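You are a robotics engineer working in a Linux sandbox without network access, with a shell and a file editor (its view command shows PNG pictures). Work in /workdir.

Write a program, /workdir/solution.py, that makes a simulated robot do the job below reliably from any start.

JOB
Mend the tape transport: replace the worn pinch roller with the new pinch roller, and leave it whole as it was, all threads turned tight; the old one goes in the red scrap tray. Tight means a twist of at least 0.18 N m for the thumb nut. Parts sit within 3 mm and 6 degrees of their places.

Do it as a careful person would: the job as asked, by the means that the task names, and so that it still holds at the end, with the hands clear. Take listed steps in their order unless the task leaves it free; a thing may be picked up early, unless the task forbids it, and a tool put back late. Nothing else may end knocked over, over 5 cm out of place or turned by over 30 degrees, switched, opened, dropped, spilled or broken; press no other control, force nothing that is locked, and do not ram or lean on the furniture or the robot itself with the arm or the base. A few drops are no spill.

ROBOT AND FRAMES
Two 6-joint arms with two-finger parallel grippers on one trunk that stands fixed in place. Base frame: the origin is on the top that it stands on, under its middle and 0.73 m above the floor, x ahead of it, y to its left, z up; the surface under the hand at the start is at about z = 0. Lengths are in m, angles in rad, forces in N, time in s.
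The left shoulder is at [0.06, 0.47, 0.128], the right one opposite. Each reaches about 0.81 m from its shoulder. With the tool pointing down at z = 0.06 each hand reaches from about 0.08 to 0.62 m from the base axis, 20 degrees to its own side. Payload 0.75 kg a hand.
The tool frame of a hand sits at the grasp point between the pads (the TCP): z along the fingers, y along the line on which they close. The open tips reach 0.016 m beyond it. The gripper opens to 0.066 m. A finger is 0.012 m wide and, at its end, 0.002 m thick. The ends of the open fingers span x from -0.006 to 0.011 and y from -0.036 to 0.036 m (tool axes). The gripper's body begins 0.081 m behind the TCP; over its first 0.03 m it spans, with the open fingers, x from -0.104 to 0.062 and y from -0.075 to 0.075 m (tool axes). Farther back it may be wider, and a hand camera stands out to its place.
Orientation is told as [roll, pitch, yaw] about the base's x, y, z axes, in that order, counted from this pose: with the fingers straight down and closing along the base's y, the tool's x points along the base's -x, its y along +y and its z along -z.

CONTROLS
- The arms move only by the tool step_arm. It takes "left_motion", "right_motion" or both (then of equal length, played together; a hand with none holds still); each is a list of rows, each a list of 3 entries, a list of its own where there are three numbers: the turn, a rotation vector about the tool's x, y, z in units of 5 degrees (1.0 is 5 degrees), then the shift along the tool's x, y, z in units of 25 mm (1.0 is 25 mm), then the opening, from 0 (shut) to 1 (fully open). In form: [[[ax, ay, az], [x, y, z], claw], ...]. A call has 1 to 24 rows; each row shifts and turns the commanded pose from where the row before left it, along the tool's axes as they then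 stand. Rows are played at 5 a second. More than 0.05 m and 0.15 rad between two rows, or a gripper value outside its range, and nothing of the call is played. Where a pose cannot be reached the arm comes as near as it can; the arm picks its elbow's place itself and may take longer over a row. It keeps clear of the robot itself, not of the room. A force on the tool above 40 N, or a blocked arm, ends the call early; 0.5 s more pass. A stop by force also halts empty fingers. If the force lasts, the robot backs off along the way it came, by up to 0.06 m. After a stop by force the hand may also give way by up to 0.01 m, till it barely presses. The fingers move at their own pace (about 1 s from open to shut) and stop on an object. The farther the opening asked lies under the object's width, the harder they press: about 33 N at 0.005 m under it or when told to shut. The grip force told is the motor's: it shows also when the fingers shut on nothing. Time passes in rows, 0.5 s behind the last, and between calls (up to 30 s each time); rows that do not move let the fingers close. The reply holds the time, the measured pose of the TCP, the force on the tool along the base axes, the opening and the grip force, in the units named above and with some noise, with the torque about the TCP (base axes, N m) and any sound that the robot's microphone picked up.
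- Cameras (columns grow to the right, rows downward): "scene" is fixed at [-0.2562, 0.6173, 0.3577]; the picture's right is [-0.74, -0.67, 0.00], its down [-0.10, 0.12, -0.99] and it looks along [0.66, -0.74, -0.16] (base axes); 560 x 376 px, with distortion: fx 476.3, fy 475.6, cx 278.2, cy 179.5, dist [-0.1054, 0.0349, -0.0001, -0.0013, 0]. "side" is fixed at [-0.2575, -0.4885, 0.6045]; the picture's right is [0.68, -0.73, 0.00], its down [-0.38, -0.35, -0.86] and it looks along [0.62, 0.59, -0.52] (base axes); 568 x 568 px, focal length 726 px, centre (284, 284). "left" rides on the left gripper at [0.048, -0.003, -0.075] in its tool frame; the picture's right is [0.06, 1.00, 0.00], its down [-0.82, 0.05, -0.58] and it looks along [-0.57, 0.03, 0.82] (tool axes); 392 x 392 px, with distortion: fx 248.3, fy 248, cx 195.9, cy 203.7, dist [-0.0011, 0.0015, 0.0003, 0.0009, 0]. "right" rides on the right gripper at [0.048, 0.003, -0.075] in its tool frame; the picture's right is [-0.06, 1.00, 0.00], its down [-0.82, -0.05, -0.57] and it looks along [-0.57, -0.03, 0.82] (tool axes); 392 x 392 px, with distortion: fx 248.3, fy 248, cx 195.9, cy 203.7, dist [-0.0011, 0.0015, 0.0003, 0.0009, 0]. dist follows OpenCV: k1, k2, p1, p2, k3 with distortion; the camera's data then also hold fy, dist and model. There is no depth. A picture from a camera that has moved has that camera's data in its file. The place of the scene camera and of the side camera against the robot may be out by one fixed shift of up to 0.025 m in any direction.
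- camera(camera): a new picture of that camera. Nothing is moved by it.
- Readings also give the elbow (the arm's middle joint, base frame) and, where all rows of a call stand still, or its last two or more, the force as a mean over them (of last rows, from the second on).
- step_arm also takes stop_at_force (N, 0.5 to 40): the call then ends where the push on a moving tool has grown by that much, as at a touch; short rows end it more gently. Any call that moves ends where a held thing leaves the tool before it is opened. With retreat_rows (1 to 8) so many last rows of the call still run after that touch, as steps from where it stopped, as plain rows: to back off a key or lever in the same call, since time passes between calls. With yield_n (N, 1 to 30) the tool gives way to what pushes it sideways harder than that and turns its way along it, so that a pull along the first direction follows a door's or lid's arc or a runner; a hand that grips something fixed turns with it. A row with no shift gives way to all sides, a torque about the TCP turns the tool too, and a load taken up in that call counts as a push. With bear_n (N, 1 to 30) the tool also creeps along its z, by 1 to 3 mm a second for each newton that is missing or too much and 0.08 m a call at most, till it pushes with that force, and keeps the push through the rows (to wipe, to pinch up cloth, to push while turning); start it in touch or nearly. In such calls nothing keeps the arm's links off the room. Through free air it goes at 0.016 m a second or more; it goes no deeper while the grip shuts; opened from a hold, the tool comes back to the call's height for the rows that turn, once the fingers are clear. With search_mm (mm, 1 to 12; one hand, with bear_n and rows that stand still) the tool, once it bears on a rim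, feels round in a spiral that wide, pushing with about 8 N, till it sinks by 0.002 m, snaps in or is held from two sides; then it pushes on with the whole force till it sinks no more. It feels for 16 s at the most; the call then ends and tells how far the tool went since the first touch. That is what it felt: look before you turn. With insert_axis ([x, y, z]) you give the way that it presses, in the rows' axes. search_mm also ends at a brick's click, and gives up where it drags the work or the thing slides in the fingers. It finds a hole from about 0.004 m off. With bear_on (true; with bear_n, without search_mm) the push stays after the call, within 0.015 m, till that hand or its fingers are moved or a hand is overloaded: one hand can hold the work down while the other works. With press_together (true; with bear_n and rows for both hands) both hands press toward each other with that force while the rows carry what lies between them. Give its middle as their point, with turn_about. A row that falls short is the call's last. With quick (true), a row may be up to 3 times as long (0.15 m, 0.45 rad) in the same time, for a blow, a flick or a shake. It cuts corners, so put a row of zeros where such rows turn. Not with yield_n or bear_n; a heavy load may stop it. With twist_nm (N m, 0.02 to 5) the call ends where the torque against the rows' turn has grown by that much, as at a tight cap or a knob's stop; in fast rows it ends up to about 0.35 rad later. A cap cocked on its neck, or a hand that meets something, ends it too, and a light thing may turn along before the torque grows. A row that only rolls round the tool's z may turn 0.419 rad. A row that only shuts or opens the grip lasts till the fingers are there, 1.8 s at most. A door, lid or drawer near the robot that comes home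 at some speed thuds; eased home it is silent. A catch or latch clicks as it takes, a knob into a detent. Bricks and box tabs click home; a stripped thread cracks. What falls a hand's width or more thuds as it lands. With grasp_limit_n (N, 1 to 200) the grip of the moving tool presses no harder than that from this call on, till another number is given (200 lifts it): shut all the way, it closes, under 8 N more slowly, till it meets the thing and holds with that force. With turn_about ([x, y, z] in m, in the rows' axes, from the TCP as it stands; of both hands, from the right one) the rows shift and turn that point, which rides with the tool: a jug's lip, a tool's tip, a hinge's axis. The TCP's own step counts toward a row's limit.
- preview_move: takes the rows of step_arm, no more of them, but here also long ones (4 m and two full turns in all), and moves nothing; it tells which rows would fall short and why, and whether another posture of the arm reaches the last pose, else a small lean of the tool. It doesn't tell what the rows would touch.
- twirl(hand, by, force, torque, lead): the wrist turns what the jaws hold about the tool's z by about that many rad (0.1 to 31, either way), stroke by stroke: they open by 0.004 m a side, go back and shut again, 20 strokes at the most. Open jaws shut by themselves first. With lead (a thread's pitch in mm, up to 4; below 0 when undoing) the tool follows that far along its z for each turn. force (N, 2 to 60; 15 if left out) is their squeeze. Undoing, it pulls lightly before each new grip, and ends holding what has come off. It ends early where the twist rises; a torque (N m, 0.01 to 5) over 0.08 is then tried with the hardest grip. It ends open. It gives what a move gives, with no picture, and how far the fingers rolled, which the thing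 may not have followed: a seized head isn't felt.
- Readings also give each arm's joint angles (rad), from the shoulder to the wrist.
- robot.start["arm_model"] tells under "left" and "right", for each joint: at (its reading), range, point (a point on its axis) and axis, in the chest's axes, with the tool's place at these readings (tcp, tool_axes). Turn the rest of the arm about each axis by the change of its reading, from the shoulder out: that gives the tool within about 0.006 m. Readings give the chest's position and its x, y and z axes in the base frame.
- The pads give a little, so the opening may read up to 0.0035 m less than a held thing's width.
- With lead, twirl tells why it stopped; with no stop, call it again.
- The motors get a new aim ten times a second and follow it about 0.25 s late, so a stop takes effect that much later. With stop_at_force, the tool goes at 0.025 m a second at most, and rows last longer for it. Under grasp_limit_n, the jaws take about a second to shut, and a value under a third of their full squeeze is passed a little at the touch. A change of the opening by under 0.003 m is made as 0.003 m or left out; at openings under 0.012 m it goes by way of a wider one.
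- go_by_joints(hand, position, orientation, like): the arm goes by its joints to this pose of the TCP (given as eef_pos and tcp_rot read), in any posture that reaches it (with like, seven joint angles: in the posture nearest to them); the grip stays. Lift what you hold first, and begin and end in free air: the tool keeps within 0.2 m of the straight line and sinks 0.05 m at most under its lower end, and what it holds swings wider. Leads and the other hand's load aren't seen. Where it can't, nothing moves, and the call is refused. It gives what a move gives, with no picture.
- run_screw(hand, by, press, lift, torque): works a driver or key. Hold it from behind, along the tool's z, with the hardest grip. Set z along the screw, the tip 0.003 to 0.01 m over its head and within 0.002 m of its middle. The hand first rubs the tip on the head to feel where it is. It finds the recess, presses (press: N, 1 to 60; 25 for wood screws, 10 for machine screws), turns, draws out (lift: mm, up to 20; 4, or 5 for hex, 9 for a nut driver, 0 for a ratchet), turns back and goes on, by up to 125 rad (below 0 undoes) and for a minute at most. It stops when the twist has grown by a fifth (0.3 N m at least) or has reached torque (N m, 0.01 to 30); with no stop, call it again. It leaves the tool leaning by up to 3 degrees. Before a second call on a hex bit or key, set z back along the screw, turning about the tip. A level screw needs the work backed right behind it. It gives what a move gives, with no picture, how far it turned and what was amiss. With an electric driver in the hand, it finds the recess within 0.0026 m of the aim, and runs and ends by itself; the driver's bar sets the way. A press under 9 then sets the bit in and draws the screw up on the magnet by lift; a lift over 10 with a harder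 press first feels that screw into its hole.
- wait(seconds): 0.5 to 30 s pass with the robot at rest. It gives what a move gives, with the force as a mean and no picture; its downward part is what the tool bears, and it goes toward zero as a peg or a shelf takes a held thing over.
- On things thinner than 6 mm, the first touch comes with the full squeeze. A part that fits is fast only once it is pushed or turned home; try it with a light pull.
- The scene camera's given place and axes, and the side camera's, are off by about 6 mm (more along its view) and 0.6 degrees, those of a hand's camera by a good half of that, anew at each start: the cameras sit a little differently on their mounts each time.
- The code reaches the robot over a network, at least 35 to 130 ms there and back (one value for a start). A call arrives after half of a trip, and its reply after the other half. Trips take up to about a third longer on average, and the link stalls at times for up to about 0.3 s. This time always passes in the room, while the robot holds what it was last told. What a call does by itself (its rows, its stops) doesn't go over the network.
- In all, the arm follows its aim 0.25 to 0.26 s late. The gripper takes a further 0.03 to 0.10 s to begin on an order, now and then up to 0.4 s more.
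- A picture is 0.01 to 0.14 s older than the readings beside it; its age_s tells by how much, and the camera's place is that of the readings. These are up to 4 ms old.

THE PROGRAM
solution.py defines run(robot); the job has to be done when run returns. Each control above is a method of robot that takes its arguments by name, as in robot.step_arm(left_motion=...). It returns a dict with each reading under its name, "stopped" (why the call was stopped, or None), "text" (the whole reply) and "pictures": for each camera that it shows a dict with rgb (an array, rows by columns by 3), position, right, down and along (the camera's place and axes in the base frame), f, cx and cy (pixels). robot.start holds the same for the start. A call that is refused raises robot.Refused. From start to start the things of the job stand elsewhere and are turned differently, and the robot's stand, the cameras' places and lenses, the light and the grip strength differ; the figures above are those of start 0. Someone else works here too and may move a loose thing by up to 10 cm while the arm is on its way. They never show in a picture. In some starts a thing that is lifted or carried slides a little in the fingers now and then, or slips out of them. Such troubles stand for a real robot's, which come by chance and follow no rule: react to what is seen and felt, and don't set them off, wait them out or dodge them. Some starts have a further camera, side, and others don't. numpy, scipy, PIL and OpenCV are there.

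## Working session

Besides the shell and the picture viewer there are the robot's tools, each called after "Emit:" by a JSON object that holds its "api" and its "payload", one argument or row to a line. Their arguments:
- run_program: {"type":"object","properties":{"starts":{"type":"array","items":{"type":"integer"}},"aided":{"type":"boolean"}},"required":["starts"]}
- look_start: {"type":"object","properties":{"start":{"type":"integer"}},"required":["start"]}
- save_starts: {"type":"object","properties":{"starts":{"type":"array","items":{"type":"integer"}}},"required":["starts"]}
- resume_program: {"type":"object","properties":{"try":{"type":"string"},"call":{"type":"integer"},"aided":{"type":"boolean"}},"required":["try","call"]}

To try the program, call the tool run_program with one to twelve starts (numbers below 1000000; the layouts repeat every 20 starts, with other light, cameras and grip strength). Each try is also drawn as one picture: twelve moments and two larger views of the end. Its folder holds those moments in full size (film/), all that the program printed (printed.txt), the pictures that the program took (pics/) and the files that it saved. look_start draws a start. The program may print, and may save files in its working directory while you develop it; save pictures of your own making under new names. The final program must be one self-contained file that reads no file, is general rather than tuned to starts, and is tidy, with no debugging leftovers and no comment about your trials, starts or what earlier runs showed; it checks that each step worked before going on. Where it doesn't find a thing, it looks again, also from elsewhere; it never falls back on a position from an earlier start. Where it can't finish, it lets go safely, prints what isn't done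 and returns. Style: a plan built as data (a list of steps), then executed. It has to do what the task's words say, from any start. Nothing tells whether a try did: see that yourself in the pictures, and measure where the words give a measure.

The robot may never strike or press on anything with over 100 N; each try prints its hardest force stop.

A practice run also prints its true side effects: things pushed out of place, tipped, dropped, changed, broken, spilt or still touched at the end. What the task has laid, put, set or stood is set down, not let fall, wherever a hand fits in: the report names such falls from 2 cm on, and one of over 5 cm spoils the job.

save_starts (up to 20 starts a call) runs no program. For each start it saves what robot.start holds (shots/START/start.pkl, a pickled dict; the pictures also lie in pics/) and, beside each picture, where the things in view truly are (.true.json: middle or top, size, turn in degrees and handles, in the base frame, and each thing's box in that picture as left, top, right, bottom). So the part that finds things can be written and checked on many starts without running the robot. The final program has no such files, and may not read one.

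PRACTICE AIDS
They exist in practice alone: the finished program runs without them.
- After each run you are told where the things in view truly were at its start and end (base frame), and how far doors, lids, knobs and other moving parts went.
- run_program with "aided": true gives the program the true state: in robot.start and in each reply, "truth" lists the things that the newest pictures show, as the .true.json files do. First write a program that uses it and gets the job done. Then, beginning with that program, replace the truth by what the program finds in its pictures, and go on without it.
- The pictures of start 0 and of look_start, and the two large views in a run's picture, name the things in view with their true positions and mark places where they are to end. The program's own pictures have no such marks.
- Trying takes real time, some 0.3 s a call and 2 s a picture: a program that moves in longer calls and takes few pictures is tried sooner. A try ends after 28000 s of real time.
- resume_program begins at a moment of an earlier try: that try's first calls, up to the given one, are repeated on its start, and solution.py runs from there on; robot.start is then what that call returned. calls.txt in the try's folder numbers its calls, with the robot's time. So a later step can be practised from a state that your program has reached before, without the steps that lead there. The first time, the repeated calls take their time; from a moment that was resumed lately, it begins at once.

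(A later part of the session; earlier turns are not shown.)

```bash
cd /workdir
ls -la runs/*/log.pkl | awk '{print $5,$9}'; sed -n '/STEP 13/,$p' runs/014_start13/log.txt | cut -c1-210 | head -150
```

```text
4416140 runs/003_start0/log.pkl
4416253 runs/003_start1/log.pkl
17514761 runs/004_start0/log.pkl
17514050 runs/004_start1/log.pkl
9691524 runs/005_start0/log.pkl
10627930 runs/005_start2/log.pkl
7272361 runs/005_start5/log.pkl
7271341 runs/005_start8/log.pkl
31718120 runs/006_start0/log.pkl
23154900 runs/006_start2/log.pkl
13550430 runs/006_start3/log.pkl
28852705 runs/006_start5/log.pkl
16881019 runs/006_start6/log.pkl
16443766 runs/006_start8/log.pkl
11772898 runs/007_start0/log.pkl
8491985 runs/008_start0/log.pkl
8970015 runs/009_start0/log.pkl
9913727 runs/010_start0/log.pkl
4269687 runs/011_start0/log.pkl
21000298 runs/012_start0/log.pkl
15441778 runs/013_start16/log.pkl
c310 t493  === STEP 13 put_on cap
c310 t493  bring cap .
c310 t493   fetch cap .
c310 t493    spot cap .
c310 t493     look_closely L cap
c312 t498      look l sup 0.91 b44 d224/250   tool [-127.4  -89.9   97.2] w1.29 deck [-0.   0.2] -0.2 (335 90 foot 9 yaw -90 tilt 0)
c312 t498     accept cap True [(0.86, 69)] [205.8   2.   24.5] up 1.00 board (207 1 foot 25 yaw -91 tilt 0)
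c312 t498    take L cap
c312 t498     surround L cap
c314 t501      look l sup 0.91 b13 d17/20   tool [-124.3  -91.5   61.7] w0.23 deck [-0.2  0.4] -0.2 (335 90 foot 9 yaw -90 tilt 0)
c314 t501      accept cap True [(0.88, 59)] [205.5   1.8  24.3] up 1.00 board (207 1 foot 25 yaw -91 tilt 0)
c318 t505      look l sup 1.00 b6 d7/7   tool [-127.5  -90.9   43.5] w0.25 deck [-0.2  0.4] -0.2 (335 90 foot 9 yaw -90 tilt 0)
c320 t508     close_on L cap
c321 t509      touch True tool [-127.2  -92.9   42.9] F 4.0 -14.4 0.6 open 22.6
c321 t509     lift L cap False
c323 t511      look l sup 0.93 b13 d15/17   tool [-126.7  -93.8   69. ] w0.25 deck [-0.4  0.5] -0.2 (335 90 foot 9 yaw -90 tilt 0)
c323 t511      held cap True sup 0.96/49 local [ 3.3  0.1 18.3] tilt 0.6 at [-128.3  -90.9   50.7] 0.6 open 22.6 (206 0 foot 51 yaw -90 tilt 0)
c323 t511  enter L cap
c326 t518   look l sup 0.78 b7 d66/86   tool [-10.2 -27.1 104.7] w1.02 deck [-0.3  0.4] -0.1 (335 90 foot 9 yaw -90 tilt 0)
c326 t518   held cap True sup 0.94/49 local [ 3.2  0.2 19. ] tilt 1.1 at [-13.2 -27.   85.7] 0.5 open 22.6 (321 63 foot 87 yaw -30 tilt 0)
c327 t520   touch True tool [-12.8 -25.6  90.8] F 1.8 -2.3 4.5 open 22.6
c328 t520   look l sup 0.94 b6 d38/41   tool [-12.4 -25.8  90.5] w1.03 deck [-0.4  0.4] -0.1 (335 90 foot 9 yaw -90 tilt 0)
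c328 t520   held cap True sup 0.90/49 local [ 4.5  0.2 15.2] tilt 0.9 at [-16.8 -25.4  75.3] 0.6 open 22.6 (319 65 foot 73 yaw -30 tilt 1)
c334 t524   look l sup 0.91 b7 d34/38   tool [-10.1 -28.1  87. ] w1.02 deck [-0.5  0.4] -0.1 (335 90 foot 9 yaw -90 tilt 0)
c334 t524   held cap True sup 0.92/49 local [ 4.7  0.1 14.8] tilt 0.9 at [-14.7 -28.   72.2] 0.5 open 22.6 (321 62 foot 69 yaw -30 tilt 0)
c340 t531   touch True tool [-10.3 -28.2  83.3] F 3.8 -8.1 16.9 open 22.6
c341 t531   look l sup 0.90 b7 d29/33   tool [-10.  -28.4  83.2] w1.02 deck [-0.6  0.5] -0.0 (335 90 foot 9 yaw -90 tilt 0)
c341 t531   held cap True sup 0.96/49 local [ 4.7  0.1 14.9] tilt 1.0 at [-14.4 -28.4  68.2] 0.6 open 22.6 (321 62 foot 66 yaw -30 tilt 0)
c343 t534   touch True tool [ -8.8 -28.8  88.7] F -8.6 14.4 -0.9 open 22.6
c344 t534   look l sup 0.80 b7 d32/42   tool [ -8.6 -28.6  88.5] w1.03 deck [-0.7  0.5] -0.0 (335 90 foot 9 yaw -90 tilt 0)
c344 t534   held cap True sup 0.88/49 local [ 4.8  0.1 14.7] tilt 1.2 at [-13.1 -28.4  73.7] 0.1 open 22.6 (322 62 foot 71 yaw -30 tilt 1)
c346 t537   touch True tool [-10.5 -28.6  83. ] F 2.0 -5.9 17.8 open 22.6
c347 t537   look l sup 0.82 b7 d25/32   tool [-10.  -28.6  83.2] w1.03 deck [-0.8  0.5] 0.0 (335 90 foot 9 yaw -90 tilt 0)
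c347 t537   held cap True sup 0.96/49 local [ 4.7  0.1 14.8] tilt 1.2 at [-14.4 -28.5  68.2] 0.1 open 22.6 (321 62 foot 66 yaw -30 tilt 0)
c349 t540   touch True tool [ -7.8 -28.   88.6] F 2.6 -4.7 10.3 open 22.6
c350 t540   look l sup 0.80 b7 d33/43   tool [ -7.5 -27.8  88.4] w1.03 deck [-0.8  0.4] 0.0 (335 90 foot 9 yaw -90 tilt 0)
c350 t540   held cap True sup 0.90/49 local [ 4.9  0.1 14.6] tilt 1.4 at [-12.1 -27.7  73.6] 0.2 open 22.6 (323 62 foot 71 yaw -30 tilt 0)
c352 t544   touch True tool [ -5.  -28.2  85.2] F 1.3 1.0 13.7 open 22.6
c353 t544   look l sup 0.79 b7 d31/41   tool [ -4.8 -27.9  85.1] w1.03 deck [-0.9  0.2] 0.1 (335 90 foot 9 yaw -90 tilt 0)
c353 t544   held cap True sup 0.97/37 local [ 7.7  0.1 13.2] tilt 27.4 at [-12.  -27.9  71.6] 25.3 open 22.6 (326 62 foot 63 yaw -29 tilt 25)
c353 t544   TROUBLE the cap does not go on
c353 t544  recover .
c355 t548   look l sup 0.78 b7 d272/351   tool [ -5.5 -27.9 180.6] w1.02 deck [-0.6  0.3] -0.2 (335 90 foot 9 yaw -90 tilt 0)
c355 t548   held cap True sup 1.00/37 local [ 7.   0.1 14.7] tilt 28.0 at [-12.  -27.8 165.7] 25.8 open 22.6 (325 62 foot 158 yaw -30 tilt 26)
c355 t548  bring cap .
c355 t548   fetch cap .
c355 t548   park L cap
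c355 t548    set_down L cap .
c357 t553     look l sup 0.74 b14 d135/180   tool [-127.5 -150.5   33.8] w2.01 deck [-0.5  0. ] -0.1 (335 90 foot 9 yaw -90 tilt 0)
c357 t553     held cap True sup 0.95/37 local [ 7.2  0.1 14.5] tilt 28.4 at [-127.2 -150.    17.7] 0.4 open 22.6 (207 -60 foot 17 yaw 3 tilt 0)
c359 t556     touch True tool [-127.7 -152.8   29.1] F 0.0 -9.3 9.0 open 22.6
c359 t556     let_go L cap board
c360 t557      touch True tool [-127.3 -153.3   29.3] F -3.0 22.9 1.2 open 35.7
c361 t559     spot cap
c361 t559      look_closely L cap
c363 t564       look l sup 0.88 b43 d177/206   tool [-127.4 -152.5   83.8] w2.63 deck [0.3 0.4] -0.1 (335 90 foot 9 yaw -90 tilt 0)
c363 t564      accept cap True [(0.84, 67), (0.81, 65), (0.98, 50)] [205.8 -62.8   9. ] up 1.00 board (207 -63 foot 9 yaw 3 tilt 0)
c363 t564   fetch cap .
c363 t564    spot cap .
c363 t564     look_closely L cap
c365 t574      look l sup 0.93 b44 d191/210   tool [-128.6 -153.1   84.6] w2.63 deck [0.7 0.5] -0.1 (335 90 foot 9 yaw -90 tilt 0)
c365 t574     accept cap True [(0.84, 67)] [205.8 -62.8   9.1] up 1.00 board (207 -63 foot 9 yaw 3 tilt 0)
c365 t574    take L cap
c365 t574     surround L cap
c368 t584      look l sup 0.88 b11 d10/13   tool [-134.1 -151.3   46.3] w-2.56 deck [0.6 0.3] -0.1 (335 90 foot 9 yaw -90 tilt 0)
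c368 t584      accept cap True [(0.85, 68)] [206.  -62.2   9. ] up 1.00 board (207 -63 foot 9 yaw 3 tilt 0)
c371 t587      look l sup 0.94 b9 d7/8   tool [-132.5 -147.5   27.4] w-2.57 deck [0.6 0.3] -0.1 (335 90 foot 9 yaw -90 tilt 0)
c373 t589     close_on L cap
c374 t590      touch True tool [-131.2 -151.3   29.3] F 5.6 -21.6 -0.3 open 22.9
c374 t590     lift L cap False
c376 t592      look l sup 0.75 b8 d10/16   tool [-133.2 -150.7   53. ] w-2.57 deck [0.6 0.3] -0.1 (335 90 foot 9 yaw -90 tilt 0)
c376 t592      held cap True sup 0.92/50 local [ 4.   0.2 19.4] tilt 0.5 at [-129.8 -154.3   33.8] 2.5 open 22.9 (205 -64 foot 33 yaw 3 tilt 0)
c376 t592  enter L cap
c380 t606   look l sup 0.75 b13 d152/206   tool [-10.9 -24.1 105.4] w1.79 deck [0.2 0.3] 0.0 (335 90 foot 9 yaw -90 tilt 0)
c380 t606   held cap True sup 0.90/50 local [ 4.   0.2 19.8] tilt 0.6 at [-14.2 -27.   85.7] 0.3 open 22.9 (320 63 foot 86 yaw -88 tilt 2)
c381 t608   touch True tool [-10.5 -25.7  93.9] F 2.2 -2.7 5.2 open 22.9
c382 t608   look l sup 0.69 b13 d122/184   tool [-10.4 -25.1  93.7] w1.79 deck [-0.1  0.3] 0.1 (335 90 foot 9 yaw -90 tilt 0)
c382 t608   held cap True sup 0.90/50 local [ 4.2  0.2 19.2] tilt 0.9 at [-13.7 -27.9  74.6] 0.5 open 22.9 (321 62 foot 74 yaw -88 tilt 3)
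c383 t610   touch True tool [-10.4 -26.   85.4] F 3.1 -5.0 11.4 open 22.9
c384 t610   look l sup 0.66 b13 d107/169   tool [-10.5 -25.6  85.2] w1.79 deck [-0.2  0.5] 0.1 (335 90 foot 9 yaw -90 tilt 0)
c384 t610   held cap True sup 0.84/49 local [ 4.7  0.  17.4] tilt 1.7 at [-14.1 -29.   67.9] 0.9 open 22.9 (321 62 foot 65 yaw -87 tilt 2)
c384 t610  let_go L cap tape transport
c385 t612   touch True tool [-10.5 -26.1  85.3] F 0.6 -1.6 4.6 open 36.0
c386 t614  inspect L cap 0.003
c387 t614   look l sup 0.80 b22 d246/315   tool [-10.8 -24.6 126.9] w1.80 deck [-0.4  0.5] 0.1 (335 90 foot 9 yaw -90 tilt 0)
c387 t614   gap cap 3.3 sup 0.70/80 (321 62 foot 66 yaw -86 tilt 0)
c387 t614   look_closely L cap 2
c390 t624    look l sup 0.82 b19 d184/229   tool [-15.7 -30.1 138.1] w-2.38 deck [-0.3  0.5] 0.1 (335 90 foot 9 yaw -90 tilt 0)
c390 t624   gap cap 0.5 sup 0.71/80 (321 62 foot 66 yaw -86 tilt 0)
c390 t624  === STEP 14 push_home cap
c390 t624  press L cap
c393 t633   look l sup 0.82 b0 d95/116   tool [ -9.4 -27.2 117.1] w1.02 deck [-0.3  0.4] 0.0 (335 90 foot 9 yaw -90 tilt 0)
c396 t636   look l sup 0.78 b0 d54/69   tool [-10.4 -27.9 103.9] w1.02 deck [-0.2  0.4] 0.0 (335 90 foot 9 yaw -90 tilt 0)
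c397 t638   touch True tool [-10.2 -28.2  96. ] F 1.4 -2.7 5.4 open 0.0
c398 t639   touch True tool [-10.1 -27.8  94.1] F 5.4 -10.7 19.3 open 0.0 force=-9
c399 t640   touch True tool [-10.3 -27.8  94. ] F 7.3 -9.8 25.0 open 0.0 force=-14
c400 t642   touch True tool [-10.3 -28.1  94. ] F -1.0 2.4 24.2 open 0.0 force=-19
c401 t643   touch True tool [-10.6 -27.9  93.9] F -0.1 1.9 24.1 open 0.0 force=-24
c402 t644    !! heard: snap
c402 t644   touch True tool [-10.5 -27.8  92.9] F -2.7 2.6 28.2 open 0.0 force=-29
c403 t646  inspect L cap 0.003
c404 t646   look l sup 0.82 b12 d150/185   tool [-10.7 -28.1 134.2] w1.02 deck [-0.3  0.5] -0.1 (335 90 foot 9 yaw -90 tilt 0)
c404 t646   gap cap None sup 0.62/80 (321 62 foot 65 yaw -85 tilt 0)
c404 t646   look_closely L cap 2
c406 t651    look l sup 0.87 b31 d323/376   tool [-14.3 -28.3 138. ] w2.59 deck [-0.2  0.3] -0.1 (335 90 foot 9 yaw -90 tilt 0)
c406 t651   gap cap None sup 0.66/67 (321 62 foot 65 yaw -85 tilt 0)
c406 t651   look_closely L cap 2
c409 t660    look l sup 0.81 b25 d157/200   tool [-15.6 -28.1 132.6] w-1.59 deck [-0.2  0.2] -0.1 (335 90 foot 9 yaw -90 tilt 0)
c409 t660   gap cap None sup 0.68/79 (321 62 foot 65 yaw -85 tilt 0)
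c409 t660   write_off cap
c409 t660  recover .
c410 t662   touch True tool [-14.4 -27.4 132. ] F 1.9 -1.7 4.1 open 66.0
c412 t664   look l sup 0.88 b29 d233/268   tool [-15.8 -27.8 181.1] w-1.59 deck [-0.  0.] -0.1 (335 90 foot 9 yaw -90 tilt 0)
c412 t664   spot cap
c412 t664    look_closely L cap
c415 t672     look l sup 0.85 b28 d359/428   tool [-13.9 -27.2 133.4] w2.33 deck [-0.1 -0. ] -0.0 (335 90 foot 9 yaw -90 tilt 0)
c415 t672    accept cap True [(0.94, 50), (0.74, 39), (0.66, 43)] [313.5  30.1  55.6] up 0.00 board (321 62 foot 65 yaw -85 tilt 0)
c415 t672    look_closely L cap
c417 t683     look l sup 0.79 b28 d394/506   tool [-18.  -60.9 124.9] w2.37 deck [-0.2  0. ] -0.1 (335 90 foot 9 yaw -90 tilt 0)
c417 t683    accept cap True [(0.91, 48), (0.83, 25), (0.63, 45)] [313.   29.   55.6] up 0.00 board (321 62 foot 65 yaw -85 tilt 0)
c417 t683  bring cap .
c417 t683   fetch cap .
c417 t683    spot cap .
c417 t683     look_closely L cap
c419 t692      look l sup 0.78 b28 d388/505   tool [-16.2 -60.6 125.6] w2.37 deck [-0.3  0.1] -0.0 (335 90 foot 9 yaw -90 tilt 0)
c419 t692     accept cap True [(0.96, 51)] [313.1  28.8  55.6] up 0.01 board (321 62 foot 65 yaw -85 tilt 0)
c419 t692    take L cap
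c419 t692     surround L cap
c423 t705      look l sup 0.74 b0 d145/196   tool [-30.9 -62.1  81.2] w-1.30 deck [-0.4 -0. ] -0.1 (335 90 foot 9 yaw -90 tilt 0)
c423 t705      accept cap False [(0.37, 19)] [313.1  28.8  55.6] up 0.01 board (321 62 foot 65 yaw -85 tilt 0)
c423 t705      accept cap False [(0.37, 19)] [313.1  28.8  55.6] up 0.01 board (321 62 foot 65 yaw -85 tilt 0)
c423 t705      TROUBLE the cap is not where it was
c423 t705  recover .
c424 t706   touch True tool [-33.1 -65.   81.6] F -0.2 2.1 2.2 open 47.4
c426 t710   look l sup 0.84 b54 d306/377   tool [-36.1 -64.  182.3] w-1.53 deck [0.1 0.1] 0.0 (335 90 foot 9 yaw -90 tilt 0)
c426 t710  bring cap .
c426 t710   fetch cap .
c426 t710    spot cap .
c426 t710     look_closely L cap
c429 t718      look l sup 0.81 b24 d156/199   tool [-16.1 -64.9 123.3] w-0.24 deck [0.  0.1] -0.0 (335 90 foot 9 yaw -90 tilt 0)
c429 t718     accept cap True [(0.83, 43)] [312.9  31.9  55.5] up 0.01 board (321 62 foot 65 yaw -86 tilt 0)
c429 t718    take L cap
c429 t718     surround L cap
c432 t727      look l sup 0.73 b0 d147/202   tool [-33.8 -59.3  82.2] w-1.29 deck [-0.  0.] -0.0 (335 90 foot 9 yaw -90 tilt 0)
c432 t727      accept cap False [(0.43, 23)] [312.9  31.9  55.5] up 0.01 board (321 62 foot 65 yaw -85 tilt 0)
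c432 t727      accept cap False [(0.43, 23)] [312.9  31.9  55.5] up 0.01 board (321 62 foot 65 yaw -85 tilt 0)
c432 t727      TROUBLE the cap is not where it was
c432 t727  recover .
c433 t729   touch True tool [-36.4 -62.3  83.2] F -0.2 -5.1 5.2 open 47.4
c435 t732   look l sup 0.83 b54 d299/373   tool [-37.6 -61.2 181.1] w-1.52 deck [ 0.1 -0.2] 0.1 (335 90 foot 9 yaw -90 tilt 0)
```

```bash
cd /workdir && for s in 16; do sed -n '/STEP 12/,$p' runs/014_start$s/log.txt | grep -v "^c[0-9]* t[0-9]* *\(bring\|fetch\|take\|surround\|close_on\|lift\|look_closely\|let_go\)" | sed 's/deck \[.*//; s/  */ /g' | cut -c1-170 | head -190; done
```

```text
c281 t429 === STEP 12 put_on new roller
c281 t429 spot new roller .
c285 t439 look r sup 1.00 b52 d25/25 tool [-118.7 -214. 87.6] w-1.12 
c285 t439 accept new roller True [(0.91, 86)] [ 202.3 -122.6 9. ] up 1.00 board (211 -123 foot 9 yaw -77 tilt 0)
c287 t440 look r sup 1.00 b33 d0/0 tool [-118.2 -215. 52.4] w-1.11 
c287 t440 accept new roller True [(0.88, 83)] [ 202.3 -122.5 9.2] up 1.00 board (211 -123 foot 9 yaw -77 tilt 0)
c289 t442 look r sup 1.00 b11 d0/0 tool [-117.7 -214.9 27.3] w-1.10 
c292 t444 touch True tool [-118.9 -214.9 29.1] F 4.9 9.5 0.8 open 32.1
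c294 t447 look r sup 1.00 b27 d0/0 tool [-119.7 -215.9 52.9] w-1.10 
c294 t447 held new roller True sup 0.83/66 local [ 2.2 -0.1 19.6] tilt 0.6 at [-121.9 -216. 33.2] 0.6 open 32.1 (211 -124 foot 33 yaw -77 tilt 0)
c294 t447 park R new roller L R
c294 t447 set_down R new roller .
c296 t449 look r sup 0.84 b30 d19/19 tool [-125.1 -159.4 44.5] w-1.17 
c296 t449 held new roller True sup 0.83/66 local [ 2.1 -0.1 19.6] tilt 0.9 at [-127. -159.4 24.9] 1.5 open 32.1 (206 -68 foot 24 yaw -76 tilt 1)
c298 t452 touch True tool [-122.7 -162.5 29.3] F -1.1 0.6 10.0 open 32.1
c299 t453 touch True tool [-122.8 -163.2 28.5] F 1.0 3.0 4.8 open 44.9
c301 t454 look r sup 0.98 b32 d71/73 tool [-123.3 -163.6 67. ] w-1.16 
c301 t454 accept new roller True [(0.87, 82)] [199.4 -70.3 9.3] up 1.00 board (208 -71 foot 9 yaw -77 tilt 0)
c301 t454 spot new roller .
c305 t466 look l sup 0.91 b40 d226/253 tool [-124.5 -162.8 87.7] w1.32 
c305 t466 accept new roller True [(0.9, 85)] [199.4 -69.8 9.1] up 1.00 board (208 -71 foot 9 yaw -77 tilt 0)
c307 t468 look l sup 0.93 b26 d70/77 tool [-118.5 -164.6 50.9] w1.31 
c307 t468 accept new roller True [(0.94, 88)] [199.5 -70. 9.2] up 1.00 board (208 -71 foot 9 yaw -77 tilt 0)
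c312 t472 look l sup 0.79 b10 d24/33 tool [-123.6 -160.6 26.4] w1.31 
c318 t478 touch True tool [-122.2 -163.9 31.2] F 0.9 -4.2 0.0 open 32.1
c320 t480 look l sup 0.97 b24 d63/66 tool [-121.9 -164.8 57.3] w1.32 
c320 t480 held new roller True sup 0.83/69 local [ 2.7 0.2 21.8] tilt 0.6 at [-124.3 -165.1 35.5] 1.2 open 32.1 (209 -74 foot 35 yaw -76 tilt 1)
c320 t480 enter L new roller
c323 t487 look l sup 0.87 b10 d58/68 tool [-10.8 -29.3 108.6] w0.99 
c323 t487 held new roller True sup 0.99/69 local [ 2.6 0.3 21.8] tilt 0.6 at [-13.7 -29.2 86.9] 0.4 open 32.1 (321 61 foot 87 yaw -77 tilt 1)
c324 t489 touch True tool [-11.3 -28.3 95.9] F 1.9 -1.8 3.8 open 32.1
c325 t489 look l sup 0.87 b9 d32/38 tool [-11.3 -28.5 96.1] w0.99 
c325 t489 held new roller True sup 0.99/69 local [ 2.5 0.3 21.9] tilt 0.6 at [-14.1 -28.5 74.3] 0.3 open 32.1 (320 61 foot 74 yaw -76 tilt 1)
c326 t492 touch True tool [-10.3 -28.9 86.4] F 3.8 -4.2 13.6 open 32.1
c327 t492 look l sup 0.95 b9 d30/32 tool [-10.4 -29.4 86.5] w1.00 
c327 t492 held new roller True sup 0.94/69 local [ 2.6 0.3 21.7] tilt 0.6 at [-13.2 -29.3 64.8] 0.1 open 32.1 (321 61 foot 64 yaw -76 tilt 1)
c329 t494 touch True tool [-11.2 -27.6 87.5] F -0.4 1.2 2.3 open 32.1
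c330 t494 look l sup 0.93 b10 d27/30 tool [-11.4 -27.7 87.9] w1.00 
c330 t494 held new roller True sup 0.97/69 local [ 2.6 0.2 21.7] tilt 0.7 at [-14.1 -27.6 66.2] 0.2 open 32.1 (320 62 foot 66 yaw -76 tilt 0)
c332 t498 touch True tool [-10.7 -28.8 86.2] F -0.6 -0.1 16.2 open 32.1
c333 t498 look l sup 0.93 b9 d29/32 tool [-10.8 -28.9 86.6] w1.00 
c333 t498 held new roller True sup 0.97/69 local [ 2.6 0.3 21.7] tilt 0.7 at [-13.4 -29. 64.9] 0.8 open 32.1 (321 61 foot 64 yaw -76 tilt 0)
c335 t500 touch True tool [-10. -28.8 91.6] F -7.3 11.7 -0.9 open 32.1
c336 t500 look l sup 0.93 b9 d33/36 tool [-10.2 -29.1 91.8] w0.99 
c336 t500 held new roller True sup 0.97/69 local [ 2.5 0.2 21.8] tilt 0.7 at [-12.8 -29.1 70. ] 0.4 open 32.1 (321 61 foot 70 yaw -76 tilt 0)
c341 t506 touch True tool [-10.2 -29.3 86.3] F 0.2 -0.7 19.5 open 32.1
c342 t506 look l sup 0.95 b9 d31/33 tool [-10.2 -29.3 86.5] w1.00 
c342 t506 held new roller True sup 0.96/69 local [ 2.6 0.3 21.7] tilt 0.6 at [-12.8 -29.3 64.8] 0.5 open 32.1 (321 60 foot 64 yaw -76 tilt 0)
c344 t509 touch True tool [ -8.6 -29.8 92.7] F 7.0 -7.8 14.8 open 32.1
c345 t509 look l sup 0.88 b9 d33/39 tool [ -8.7 -29.8 93. ] w1.00 
c345 t509 held new roller True sup 0.99/69 local [ 2.6 0.3 21.7] tilt 0.6 at [-11.3 -29.8 71.3] 0.4 open 32.1 (323 60 foot 71 yaw -76 tilt 0)
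c351 t515 touch True tool [-10.5 -29.3 86.3] F 1.6 -2.8 20.8 open 32.1
c352 t515 look l sup 0.95 b9 d29/31 tool [-10.7 -29.5 86.5] w1.00 
c352 t515 held new roller True sup 0.96/69 local [ 2.6 0.3 21.7] tilt 0.6 at [-13.4 -29.5 64.8] 0.4 open 32.1 (321 60 foot 64 yaw -76 tilt 1)
c354 t518 touch True tool [-12.4 -26.7 86.7] F -3.3 7.1 2.2 open 32.1
c355 t518 look l sup 0.92 b10 d24/27 tool [-12.7 -27.2 86.9] w1.00 
c355 t518 held new roller True sup 0.97/69 local [ 2.6 0.3 21.7] tilt 0.6 at [-15.4 -27.1 65.2] 0.1 open 32.1 (319 63 foot 65 yaw -76 tilt 1)
c357 t521 touch True tool [-12.4 -27.7 86.3] F 3.0 -3.2 20.4 open 32.1
c358 t521 look l sup 0.95 b10 d27/29 tool [-12.8 -28. 86.4] w1.00 
c358 t521 held new roller True sup 0.96/69 local [ 2.6 0.3 21.7] tilt 0.6 at [-15.3 -28.1 64.8] 0.6 open 32.1 (319 62 foot 64 yaw -76 tilt 1)
c360 t524 touch True tool [-11. -29.8 89.2] F 0.3 -0.2 4.2 open 32.1
c361 t524 look l sup 0.93 b9 d30/33 tool [-11.4 -29.7 89.2] w1.00 
c361 t524 held new roller True sup 0.96/69 local [ 2.6 0.3 21.7] tilt 0.6 at [-14.2 -29.6 67.5] 0.2 open 32.1 (320 60 foot 67 yaw -76 tilt 1)
c363 t527 touch True tool [-10.5 -29.6 86.2] F 1.2 -3.1 19.4 open 32.1
c364 t527 look l sup 0.95 b9 d29/31 tool [-10.4 -29.8 86.4] w0.99 
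c364 t527 held new roller True sup 0.96/68 local [ 2.6 0.3 21.6] tilt 0.6 at [-13.1 -29.7 64.8] 0.2 open 32.1 (321 60 foot 64 yaw -76 tilt 1)
c366 t529 touch True tool [-11.7 -26.8 87.6] F 0.3 -1.4 4.2 open 32.1
c367 t529 look l sup 0.97 b10 d27/28 tool [-12. -26.9 87.5] w0.99 
c367 t529 held new roller True sup 0.96/69 local [ 2.5 0.3 21.7] tilt 0.6 at [-14.7 -26.8 65.9] 0.2 open 32.1 (320 63 foot 65 yaw -76 tilt 1)
c373 t536 touch True tool [-10.1 -28.3 86.2] F -1.7 4.5 15.9 open 32.1
c374 t536 look l sup 0.95 b9 d29/31 tool [-10. -28.2 86.3] w0.98 
c374 t536 held new roller True sup 0.96/69 local [ 2.6 0.3 21.7] tilt 0.6 at [-12.5 -28.3 64.6] 0.7 open 32.1 (322 61 foot 64 yaw -77 tilt 1)
c376 t539 touch True tool [-12.3 -30. 92.9] F 0.9 -3.9 12.7 open 32.1
c377 t539 look l sup 0.93 b9 d33/36 tool [-12.3 -30.3 92.9] w1.00 
c377 t539 held new roller True sup 0.99/69 local [ 2.5 0.3 21.8] tilt 0.6 at [-15.1 -30.3 71.2] 0.5 open 32.1 (319 59 foot 71 yaw -76 tilt 1)
c383 t545 touch True tool [-11.4 -29.4 86.4] F 3.3 -3.1 13.9 open 32.1
c384 t545 look l sup 0.97 b9 d28/29 tool [-11.6 -29.5 86.4] w1.00 
c384 t545 held new roller True sup 0.96/69 local [ 2.5 0.3 21.7] tilt 0.6 at [-14.2 -29.6 64.8] 0.6 open 32.1 (320 60 foot 64 yaw -76 tilt 1)
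c386 t548 touch True tool [ -8. -29.3 92.6] F 6.6 -9.2 12.6 open 32.1
c387 t548 look l sup 0.90 b9 d35/40 tool [ -8.2 -29.4 92.8] w0.99 
c387 t548 held new roller True sup 0.99/69 local [ 2.6 0.3 21.7] tilt 0.5 at [-10.9 -29.4 71.2] 0.4 open 32.1 (324 60 foot 71 yaw -76 tilt 1)
c393 t554 touch True tool [ -9.2 -28.8 86.2] F -2.5 3.5 22.5 open 32.1
c394 t554 look l sup 0.93 b9 d30/33 tool [ -9.7 -29.1 86.3] w0.99 
c394 t554 held new roller True sup 0.96/68 local [ 2.5 0.3 21.6] tilt 0.5 at [-12.4 -29.2 64.7] 0.5 open 32.1 (322 60 foot 64 yaw -76 tilt 1)
c396 t557 touch True tool [-12.9 -27.2 89.6] F 3.4 -4.3 6.0 open 32.1
c397 t557 look l sup 0.95 b10 d29/31 tool [-12.9 -27.6 89.6] w1.01 
c397 t557 held new roller True sup 0.99/69 local [ 2.5 0.3 21.6] tilt 0.5 at [-15.5 -27.6 68. ] 0.3 open 32.1 (319 62 foot 68 yaw -75 tilt 1)
c399 t560 touch True tool [-12.8 -27.1 86. ] F 4.2 -4.0 18.7 open 32.1
c400 t560 look l sup 0.92 b10 d24/27 tool [-12.6 -27.5 86.3] w1.00 
c400 t560 held new roller True sup 0.97/69 local [ 2.5 0.3 21.6] tilt 0.6 at [-15.3 -27.5 64.7] 0.3 open 32.1 (319 62 foot 64 yaw -76 tilt 1)
c402 t562 touch True tool [-10.7 -29.5 89.5] F 10.2 -14.0 -0.2 open 32.1
c403 t562 look l sup 0.95 b9 d32/34 tool [-10.8 -29.6 89.5] w1.00 
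c403 t562 held new roller True sup 0.97/69 local [ 2.5 0.3 21.6] tilt 0.6 at [-13.5 -29.5 68. ] 0.0 open 32.1 (321 60 foot 67 yaw -76 tilt 1)
c409 t569 touch True tool [-10.9 -29.5 86. ] F -6.0 11.5 13.6 open 32.1
c410 t569 look l sup 0.95 b9 d30/32 tool [-10.7 -29.6 86.2] w1.00 
c410 t569 held new roller True sup 0.96/68 local [ 2.6 0.3 21.5] tilt 0.5 at [-13.2 -29.7 64.6] 0.8 open 32.1 (321 60 foot 64 yaw -76 tilt 0)
c412 t571 touch True tool [-10.3 -25.9 88.3] F 0.3 -3.4 6.1 open 32.1
c413 t571 look l sup 0.95 b10 d29/31 tool [-10.6 -26.1 88.4] w1.00 
c413 t571 held new roller True sup 0.99/69 local [ 2.5 0.2 21.6] tilt 0.5 at [-13.1 -26.1 66.8] 0.4 open 32.1 (321 63 foot 66 yaw -76 tilt 0)
c414 t574 touch True tool [-10.2 -25.9 86.1] F 2.1 -5.6 18.6 open 32.1
c415 t574 look l sup 0.95 b10 d29/31 tool [-10.5 -26.4 86.3] w0.99 
c415 t574 held new roller True sup 0.96/69 local [ 2.5 0.2 21.6] tilt 0.5 at [-13. -26.6 64.8] 0.9 open 32.1 (321 63 foot 64 yaw -76 tilt 1)
c417 t576 touch True tool [-12.4 -28.5 91. ] F -6.8 15.0 -2.9 open 32.1
c418 t576 look l sup 0.93 b10 d28/31 tool [-12.7 -28.7 91. ] w1.01 
c418 t576 held new roller True sup 0.97/69 local [ 2.5 0.2 21.6] tilt 0.5 at [-15.4 -28.4 69.4] 0.6 open 32.1 (319 61 foot 69 yaw -76 tilt 1)
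c424 t583 touch True tool [-11.6 -29.9 86. ] F 2.3 2.3 18.9 open 32.1
c425 t583 look l sup 0.90 b9 d26/30 tool [-11.6 -30.1 86.3] w1.01 
c425 t583 held new roller True sup 0.96/68 local [ 2.5 0.3 21.6] tilt 0.5 at [-14. -29.9 64.6] 0.6 open 32.1 (320 60 foot 65 yaw -76 tilt 0)
c425 t583 TROUBLE the new roller does not go on
c425 t583 recover .
c427 t586 look l sup 0.87 b10 d249/289 tool [-14.8 -35. 183.2] w1.01 
c427 t586 held new roller True sup 0.94/69 local [ 2.4 0.3 22. ] tilt 0.5 at [-17.1 -35.1 161.2] 0.8 open 32.1 (317 54 foot 161 yaw -76 tilt 1)
c427 t586 enter L new roller
c429 t590 look l sup 0.82 b21 d192/239 tool [-14.8 -27.9 107.3] w1.79 
c429 t590 held new roller True sup 0.99/69 local [ 2.4 0.2 21.8] tilt 0.5 at [-16.9 -29.8 85.5] 0.4 open 32.1 (318 60 foot 85 yaw -31 tilt 1)
c430 t592 touch True tool [-10.9 -25. 96.1] F 0.2 -4.4 4.9 open 32.1
c431 t592 look l sup 0.82 b21 d171/214 tool [-10.1 -25.2 96.2] w1.79 
c431 t592 held new roller True sup 0.99/69 local [ 2.4 0.2 21.9] tilt 0.5 at [-11.9 -26.9 74.4] 0.3 open 32.1 (323 62 foot 74 yaw -31 tilt 0)
c437 t598 touch True tool [-11.5 -25.9 86.1] F 1.7 -3.0 6.0 open 32.1
c438 t598 look l sup 0.78 b20 d143/188 tool [-11.1 -26.2 86.4] w1.78 
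c438 t598 held new roller True sup 0.96/69 local [ 2.5 0.2 21.8] tilt 0.6 at [-13. -28. 64.6] 0.2 open 32.1 (322 61 foot 64 yaw -31 tilt 1)
c440 t600 touch True tool [-10.5 -26.8 91.6] F -0.3 2.7 8.3 open 32.1
c441 t600 look l sup 0.82 b20 d163/204 tool [-10. -27.1 91.8] w1.78 
c441 t600 held new roller True sup 0.99/69 local [ 2.4 0.2 21.9] tilt 0.6 at [-11.7 -29. 70. ] 0.4 open 32.1 (323 60 foot 70 yaw -31 tilt 1)
c447 t607 touch True tool [-12.8 -26.5 74.9] F 1.9 -2.3 4.0 open 32.1
c448 t607 look l sup 0.79 b20 d117/153 tool [-12. -26.9 74.9] w1.78 
c448 t607 held new roller True sup 0.99/69 local [ 2.4 0.2 21.8] tilt 0.5 at [-14. -28.5 53.1] 0.4 open 32.1 (321 61 foot 53 yaw -31 tilt 1)
c449 t609 touch True tool [-13.2 -26.8 69.5] F 2.2 -3.7 17.4 open 32.1
c450 t609 look l sup 0.79 b18 d108/141 tool [-12.4 -26.6 69.7] w1.79 
c450 t609 held new roller True sup 0.99/69 local [ 2.4 0.3 21.7] tilt 0.6 at [-14.4 -28.3 48. ] 0.3 open 32.1 (320 61 foot 48 yaw -31 tilt 1)
c451 t610 touch True tool [-13.2 -26. 64.9] F -5.1 7.5 0.9 open 46.1
c452 t612 inspect L new roller 0.003
c453 t612 look l sup 0.84 b26 d207/253 tool [-12.5 -25.9 102.7] w1.79 
c453 t612 gap new roller -0.2 sup 0.99/94 (320 61 foot 48 yaw -32 tilt 0)
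c453 t612 === STEP 13 put_on cap
c453 t612 spot cap .
c455 t617 look l sup 0.93 b46 d228/250 tool [-128.8 -92.3 97.2] w1.28 
c455 t617 accept cap True [(0.89, 71)] [197.6 -0.5 24.8] up 1.00 board (207 -2 foot 25 yaw -92 tilt 0)
c457 t618 look l sup 0.90 b18 d164/184 tool [-123.5 -92.5 62. ] w1.28 
c457 t618 accept cap True [(0.94, 75)] [197.5 -0.4 24.9] up 1.00 board (207 -2 foot 25 yaw -92 tilt 0)
c459 t620 look l sup 0.98 b15 d104/107 tool [-123.5 -92.5 44.6] w1.28 
c460 t622 !! stopped in row 2 (left hand): the held thing left the tool; the commanded pose is now the measured one
c460 t622 touch False tool [-123. -91.6 43.4] F 0.2 -4.5 2.0 open 0.0
c460 t622 TROUBLE the fingers missed the cap
c460 t622 recover .
c461 t624 touch True tool [-122.5 -90.9 43.4] F 1.2 -2.8 1.4 open 12.0
c463 t628 look l sup 0.96 b32 d203/214 tool [-123.1 -89. 182.8] w1.28 
c463 t628 spot cap .
c465 t631 look l sup 0.89 b51 d219/253 tool [-127. -91.2 87.3] w2.59 
c465 t631 accept cap False [(0.41, 33)] [197.5 -0.4 24.9] up 1.00 board (158 -10 foot 0 yaw -159 tilt 180)
c465 t631 accept cap False [(0.42, 34)] [197.5 -0.4 24.9] up 1.00 board (158 -10 foot 0 yaw -159 tilt 180)
c465 t631 accept cap True [(0.9, 46), (0.81, 29), (0.78, 29)] [148.2 -8.4 11.3] up -1.00 board (158 -10 foot 0 yaw -159 tilt 180)
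c467 t642 look l sup 0.91 b22 d245/260 tool [-177.1 -100.4 77.5] w1.65 
c467 t642 accept cap True [(0.94, 46), (0.8, 41), (0.68, 56)] [148.9 -8.1 9.4] up -0.98 board (158 -10 foot 0 yaw -159 tilt 180)
c470 t659 look l sup 1.00 b12 d0/0 tool [-173.7 -96.4 40.1] w-1.91 
c470 t659 accept cap False [(0.53, 28)] [148.9 -8.1 9.4] up -0.98 board (158 -10 foot 0 yaw -159 tilt 180)
c470 t659 accept cap True [(0.53, 28)] [143.5 -10. 9.6] up -0.98 board (158 -10 foot 0 yaw -159 tilt 180)
c472 t661 look l sup 1.00 b11 d0/0 tool [-177.8 -99.1 41.8] w-1.90 
c472 t661 accept cap False [(0.45, 24)] [143.5 -10. 9.6] up -0.98 board (158 -10 foot 0 yaw -159 tilt 180)
c472 t661 accept cap True [(0.87, 45)] [147.7 -8.4 10.6] up -1.00 board (158 -10 foot 0 yaw -159 tilt 180)
c477 t666 look l sup 0.00 b0 d0/0 tool [-172.4 -96.8 28.6] w-2.06 
c481 t670 !! stopped in row 1 (left hand): the force on the tool passed its limit at 40 N (the readings are from after the stop); the commanded pose is now the measured o
c482 t671 touch True tool [-173.2 -99. 29. ] F 0.8 -0.3 0.6 open 21.1
c484 t673 look l sup 0.90 b9 d0/0 tool [-172.3 -97.2 55.1] w-2.03 
c484 t673 held cap True sup 1.00/38 local [ 5.8 0.1 17.8] tilt 136.2 at [-180. -100. 38.2] 0.2 open 21.1 (154 -10 foot 26 yaw -140 tilt 180)
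c484 t673 park L cap
c484 t673 set_down L cap .
c488 t689 look l sup 1.00 b9 d0/0 tool [-115.9 -140.5 57.6] w1.46 
c488 t689 held cap True sup 0.97/37 local [ 5.7 0.1 18.1] tilt 136.1 at [-119.7 -157.3 49.7] 88.4 open 21.1 (213 -73 foot 33 yaw 170 tilt 89)
c489 t691 !! stopped in row 4 (left hand): the force on the tool passed its limit at 40 N (the readings are from after the stop); the commanded pose is now the measured o
c489 t691 TROUBLE the left arm was hindered: stopped in row 4 (left hand): the force on the tool passed its limit at 40 N (the readings are from after the stop); the comm
c489 t691 recover .
c491 t695 look l sup 0.98 b26 d22/23 tool [-119.1 -138.2 185.2] w1.97 
c491 t695 held cap True sup 1.00/37 local [ 5.7 0.1 18.1] tilt 136.0 at [-123.4 -154.9 177.3] 88.1 open 21.1 (209 -71 foot 161 yaw 170 tilt 88)
c491 t695 park L cap
c491 t695 set_down L cap .
c493 t699 look l sup 1.00 b9 d0/0 tool [-115.3 -141.2 57.4] w1.48 
c493 t699 held cap True sup 0.97/37 local [ 5.7 0.1 18.1] tilt 136.0 at [-119.1 -158. 49.4] 88.5 open 21.1 (214 -74 foot 33 yaw 170 tilt 89)
c495 t702 !! stopped in row 1 (left hand): the force on the tool passed its limit at 40 N (the readings are from after the stop); the commanded pose is now the measured o
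c496 t704 !! stopped in row 8 (left hand): the force on the tool passed its limit at 48 N (the readings are from after the stop); the commanded pose is now the measured o
c496 t704 touch False tool [-115.1 -143.4 60.4] F -2.2 3.4 -1.0 open 21.1
c497 t705 touch True tool [-115.2 -144.4 61.2] F -1.4 1.2 0.9 open 36.1
c498 t706 spot cap
c502 t718 look l sup 0.92 b36 d33/39 tool [-119.3 -167.1 87.2] w-0.00 
c502 t718 accept cap True [(0.88, 30), (0.82, 23), (0.71, 32)] [260.3 -19.6 55.2] up -0.06 board (216 -75 foot 4 yaw -176 tilt 83)
c504 t732 look l sup 0.84 b34 d136/169 tool [ -63.9 -111.4 127.3] w-0.14 
c504 t732 accept cap True [(0.79, 56), (0.76, 54), (0.73, 52)] [259.7 -1.2 73. ] up -0.00 board (216 -75 foot 4 yaw -176 tilt 83)
c506 t747 look l sup 0.86 b36 d114/139 tool [-71.5 -92.6 139.1] w-0.14 
c506 t747 accept cap True [(0.85, 60), (0.83, 59), (0.82, 58)] [258.9 40.6 54. ] up -0.06 board (216 -75 foot 4 yaw -176 tilt 83)
c508 t762 look l sup 0.94 b41 d125/135 tool [-72.9 -47.8 128.6] w-0.18 
```

```bash
cd /workdir && cat > lg.sh <<'EOF'
# lg.sh RUN from to : compact log between calls
awk -v a=$2 -v b=$3 '{n=substr($1,2)+0; if(n>=a&&n<=b)print}' runs/$1/log.txt | grep -v "^c[0-9]* t[0-9]* *\(bring\|fetch\|take\|lift\|let_go\)" | sed 's/ deck \[.*//; s/  */ /g; s/; the commanded.*//; s/ (the readings.*//; s/ (left hand)//; s/ True//; s/^\(c[0-9]*\) t[0-9]*/\1/' | cut -c1-170
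EOF
grep -n "TROUBLE\|!!" runs/014_start{4,5,7,9,10,11,12,14,15,19}/log.txt | sed 's/runs.014_//; s/log.txt:[0-9]*://; s/  */ /g' | cut -c1-130 | grep -v "torque grew\|heard: snap"
```

```text
start4/c237 t391 !! heard: pop
start4/c681 t952 !! stopped in row 6 (left hand): the held thing left the tool; the commanded pose is now the measured one
start4/c681 t952 TROUBLE the left nut slipped out of the fingers
start5/c243 t398 !! heard: pop
start7/c253 t408 !! heard: pop
start7/c703 t966 !! stopped in row 7 (left hand): the held thing left the tool; the commanded pose is now the measured one
start7/c703 t966 TROUBLE the left nut slipped out of the fingers
start9/c249 t406 !! heard: pop
start9/c411 t582 TROUBLE the new roller does not go on
start9/c424 t608 TROUBLE the new roller is not where it was
start9/c530 t746 TROUBLE the cap does not go on
start9/c878 t1214 TROUBLE the left nut does not go on
start10/c258 t416 !! heard: pop
start10/c405 t591 TROUBLE the cap does not go on
start11/c247 t410 !! heard: pop
start11/c265 t433 TROUBLE the new roller is not where it was
start11/c272 t443 TROUBLE the new roller is not where it was
start11/c289 t462 TROUBLE the new roller is not seen in the fingers
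start12/c255 t425 !! heard: pop
start14/c269 t425 !! heard: pop
start15/c259 t413 !! heard: pop
start19/c258 t416 !! heard: pop
```

View /workdir/runs/014_start16/film.png

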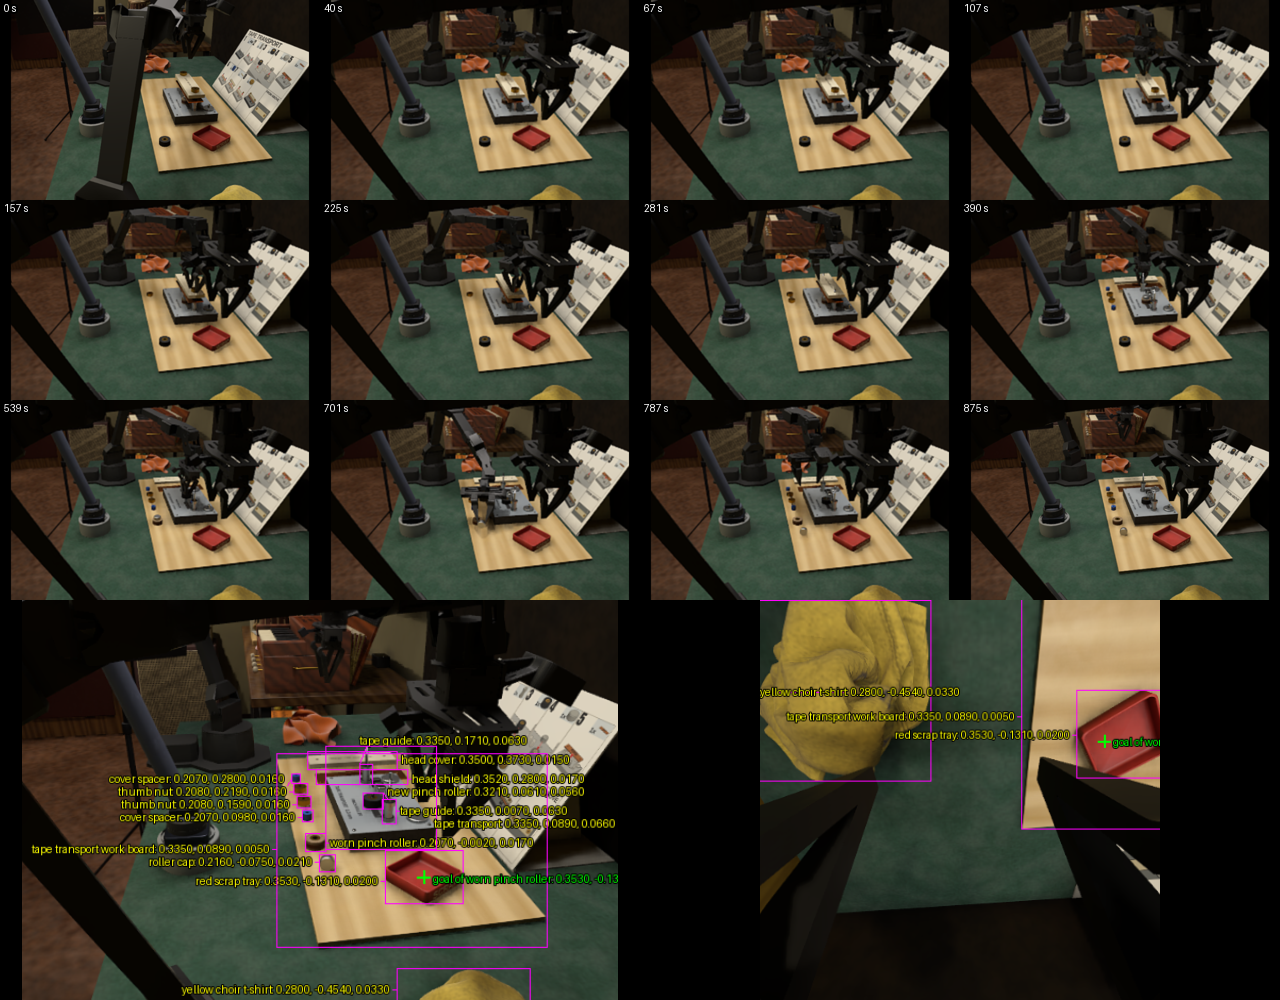

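```bash
cd /workdir && sh lg.sh 014_start4 664 700; echo; sh lg.sh 014_start7 688 716; grep -n "^48[6-9]\|^49[0-7]" runs/014_start16/calls.txt | head -20; head -5 runs/014_start16/calls.txt
```

```text
c664 twist 0.025 out -0.885 w -0.915 strain Nm -0.27 tz 0.35 net 0.28 open 26.2
c665 twist 0.008 out -0.886 w -0.925 strain Nm -0.25 tz 0.37 net 0.30 open 26.2
c666 touch tool [ -2.2 -83.5 130.7] F 7.1 -11.2 -0.2 open 40.3
c667 inspect L right nut 0.002
c668 look l sup 0.94 b25 d89/96 tool [ -2.4 -82.4 167.9] w-0.93
c668 gap right nut 0.1 sup 0.97/69 (333 7 foot 111 yaw -33 tilt 0)
c668 === STEP 22 start_nut left nut
c668 spot left nut .
c668 look_closely L left nut
c671 look l sup 0.90 b38 d154/176 tool [-127.4 138.7 86.3] w0.96
c671 accept left nut [(0.93, 64)] [210.5 227.9 9.1] up 1.00 board (208 230 foot 9 yaw -102 tilt 0)
c671 surround L left nut
c673 look l sup 0.89 b25 d100/115 tool [-127. 139.9 49.2] w0.93
c673 accept left nut [(0.91, 63)] [210.5 227.9 8.9] up 1.00 board (208 230 foot 9 yaw -102 tilt 0)
c676 look l sup 0.91 b10 d51/57 tool [-123.7 139.5 28.4] w0.93
c679 close_on L left nut
c680 touch tool [-124.6 137.7 28.4] F 5.3 -7.5 -0.7 open 26.4
c681 !! stopped in row 6: the held thing left the tool
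c681 write_off left nut
c681 TROUBLE the left nut slipped out of the fingers
c681 recover .
c682 touch tool [-124.5 138.3 52.4] F -1.8 2.1 1.3 open 12.0
c684 look l sup 1.00 b32 d0/0 tool [-124.4 139. 178.3] w0.95
c684 spot left nut
c684 look_closely L left nut
c686 look l sup 1.00 b37 d17/17 tool [-129.8 137.1 85.9] w2.00
c686 accept left nut [(0.96, 66), (0.62, 56), (0.54, 29)] [210.8 227.2 8.9] up 1.00 board (208 229 foot 9 yaw -106 tilt 0)
c686 spot left nut .
c686 look_closely L left nut
c688 look l sup 0.93 b35 d22/26 tool [-129.4 138.9 88.1] w2.01
c688 accept left nut [(0.96, 66)] [210.7 227.3 9. ] up 1.00 board (208 229 foot 9 yaw -106 tilt 0)
c688 surround L left nut
c690 look l sup 1.00 b20 d9/9 tool [-130.2 139.4 48.4] w2.25
c690 accept left nut [(0.93, 64)] [210.6 227.1 8.9] up 1.00 board (208 229 foot 9 yaw -106 tilt 0)
c694 look l sup 1.00 b16 d4/4 tool [-127.9 139.2 28.2] w2.26
c696 close_on L left nut
c697 touch tool [-128.9 141.3 27.3] F -2.8 6.1 1.9 open 27.0
c699 look l sup 1.00 b12 d9/9 tool [-128.4 140.5 53.2] w2.26
c699 held left nut sup 0.96/48 local [ 3.2 0.3 18.9] tilt 0.5 at [-129.3 137.6 34.3] 0.2 open 27.0 (208 229 foot 35 yaw -106 tilt 0)
c699 enter L left nut

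c688 inspect L right nut 0.002
c689 look l sup 0.90 b40 d104/120 tool [ -0.4 -84.1 173.7] w-0.91
c689 gap right nut 0.2 sup 0.93/69 (333 8 foot 111 yaw -91 tilt 0)
c689 === STEP 22 start_nut left nut
c689 spot left nut .
c689 look_closely L left nut
c692 look l sup 0.92 b35 d159/176 tool [-124.5 128.5 84.5] w1.01
c692 accept left nut [(0.94, 65)] [209.9 222.3 8.2] up 1.00 board (210 221 foot 9 yaw -74 tilt 0)
c692 surround L left nut
c694 look l sup 0.90 b23 d104/118 tool [-122.2 128.5 48.3] w1.02
c694 accept left nut [(0.87, 60)] [209.8 222.4 8.1] up 1.00 board (210 221 foot 9 yaw -74 tilt 0)
c696 look l sup 0.94 b23 d62/67 tool [-123. 129.5 29.4] w1.01
c701 close_on L left nut
c702 touch tool [-122.4 130.4 26.5] F 5.1 -7.1 -0.6 open 26.2
c703 !! stopped in row 7: the held thing left the tool
c703 write_off left nut
c703 TROUBLE the left nut slipped out of the fingers
c703 recover .
c704 touch tool [-122.5 130. 50.2] F -1.7 3.6 -1.4 open 11.9
c706 look l sup 1.00 b37 d64/64 tool [-122.7 130.1 178.7] w1.02
c706 spot left nut
c706 look_closely L left nut
c708 look l sup 0.88 b40 d36/46 tool [-127.2 129.7 87.3] w2.33
c708 accept left nut [(0.97, 67), (0.67, 60), (0.51, 40)] [210.1 223.2 8.5] up 1.00 board (210 222 foot 9 yaw -77 tilt 0)
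c708 spot left nut .
c708 look_closely L left nut
c710 look l sup 0.92 b40 d40/47 tool [-123.8 128.7 89.5] w2.33
c710 accept left nut [(0.9, 62)] [210. 222.9 8.6] up 1.00 board (210 222 foot 9 yaw -77 tilt 0)
c710 surround L left nut
c712 look l sup 0.95 b18 d20/22 tool [-126.6 134.7 46.5] w2.32
c712 accept left nut [(0.97, 67)] [209.7 222.8 8.3] up 1.00 board (210 222 foot 9 yaw -77 tilt 0)
486:486 685.4 s step_arm
487:487 689.3 s step_arm
488:488 689.4 s camera
489:489 691.0 s step_arm
490:490 694.8 s step_arm
491:491 694.9 s camera
492:492 699.0 s step_arm
493:493 699.1 s camera
494:494 700.6 s step_arm
495:495 701.5 s step_arm
496:496 703.6 s step_arm
497:497 704.8 s step_arm
1 0.1 s camera
2 4.7 s step_arm
3 7.7 s step_arm
4 7.8 s camera
5 12.0 s step_arm
```

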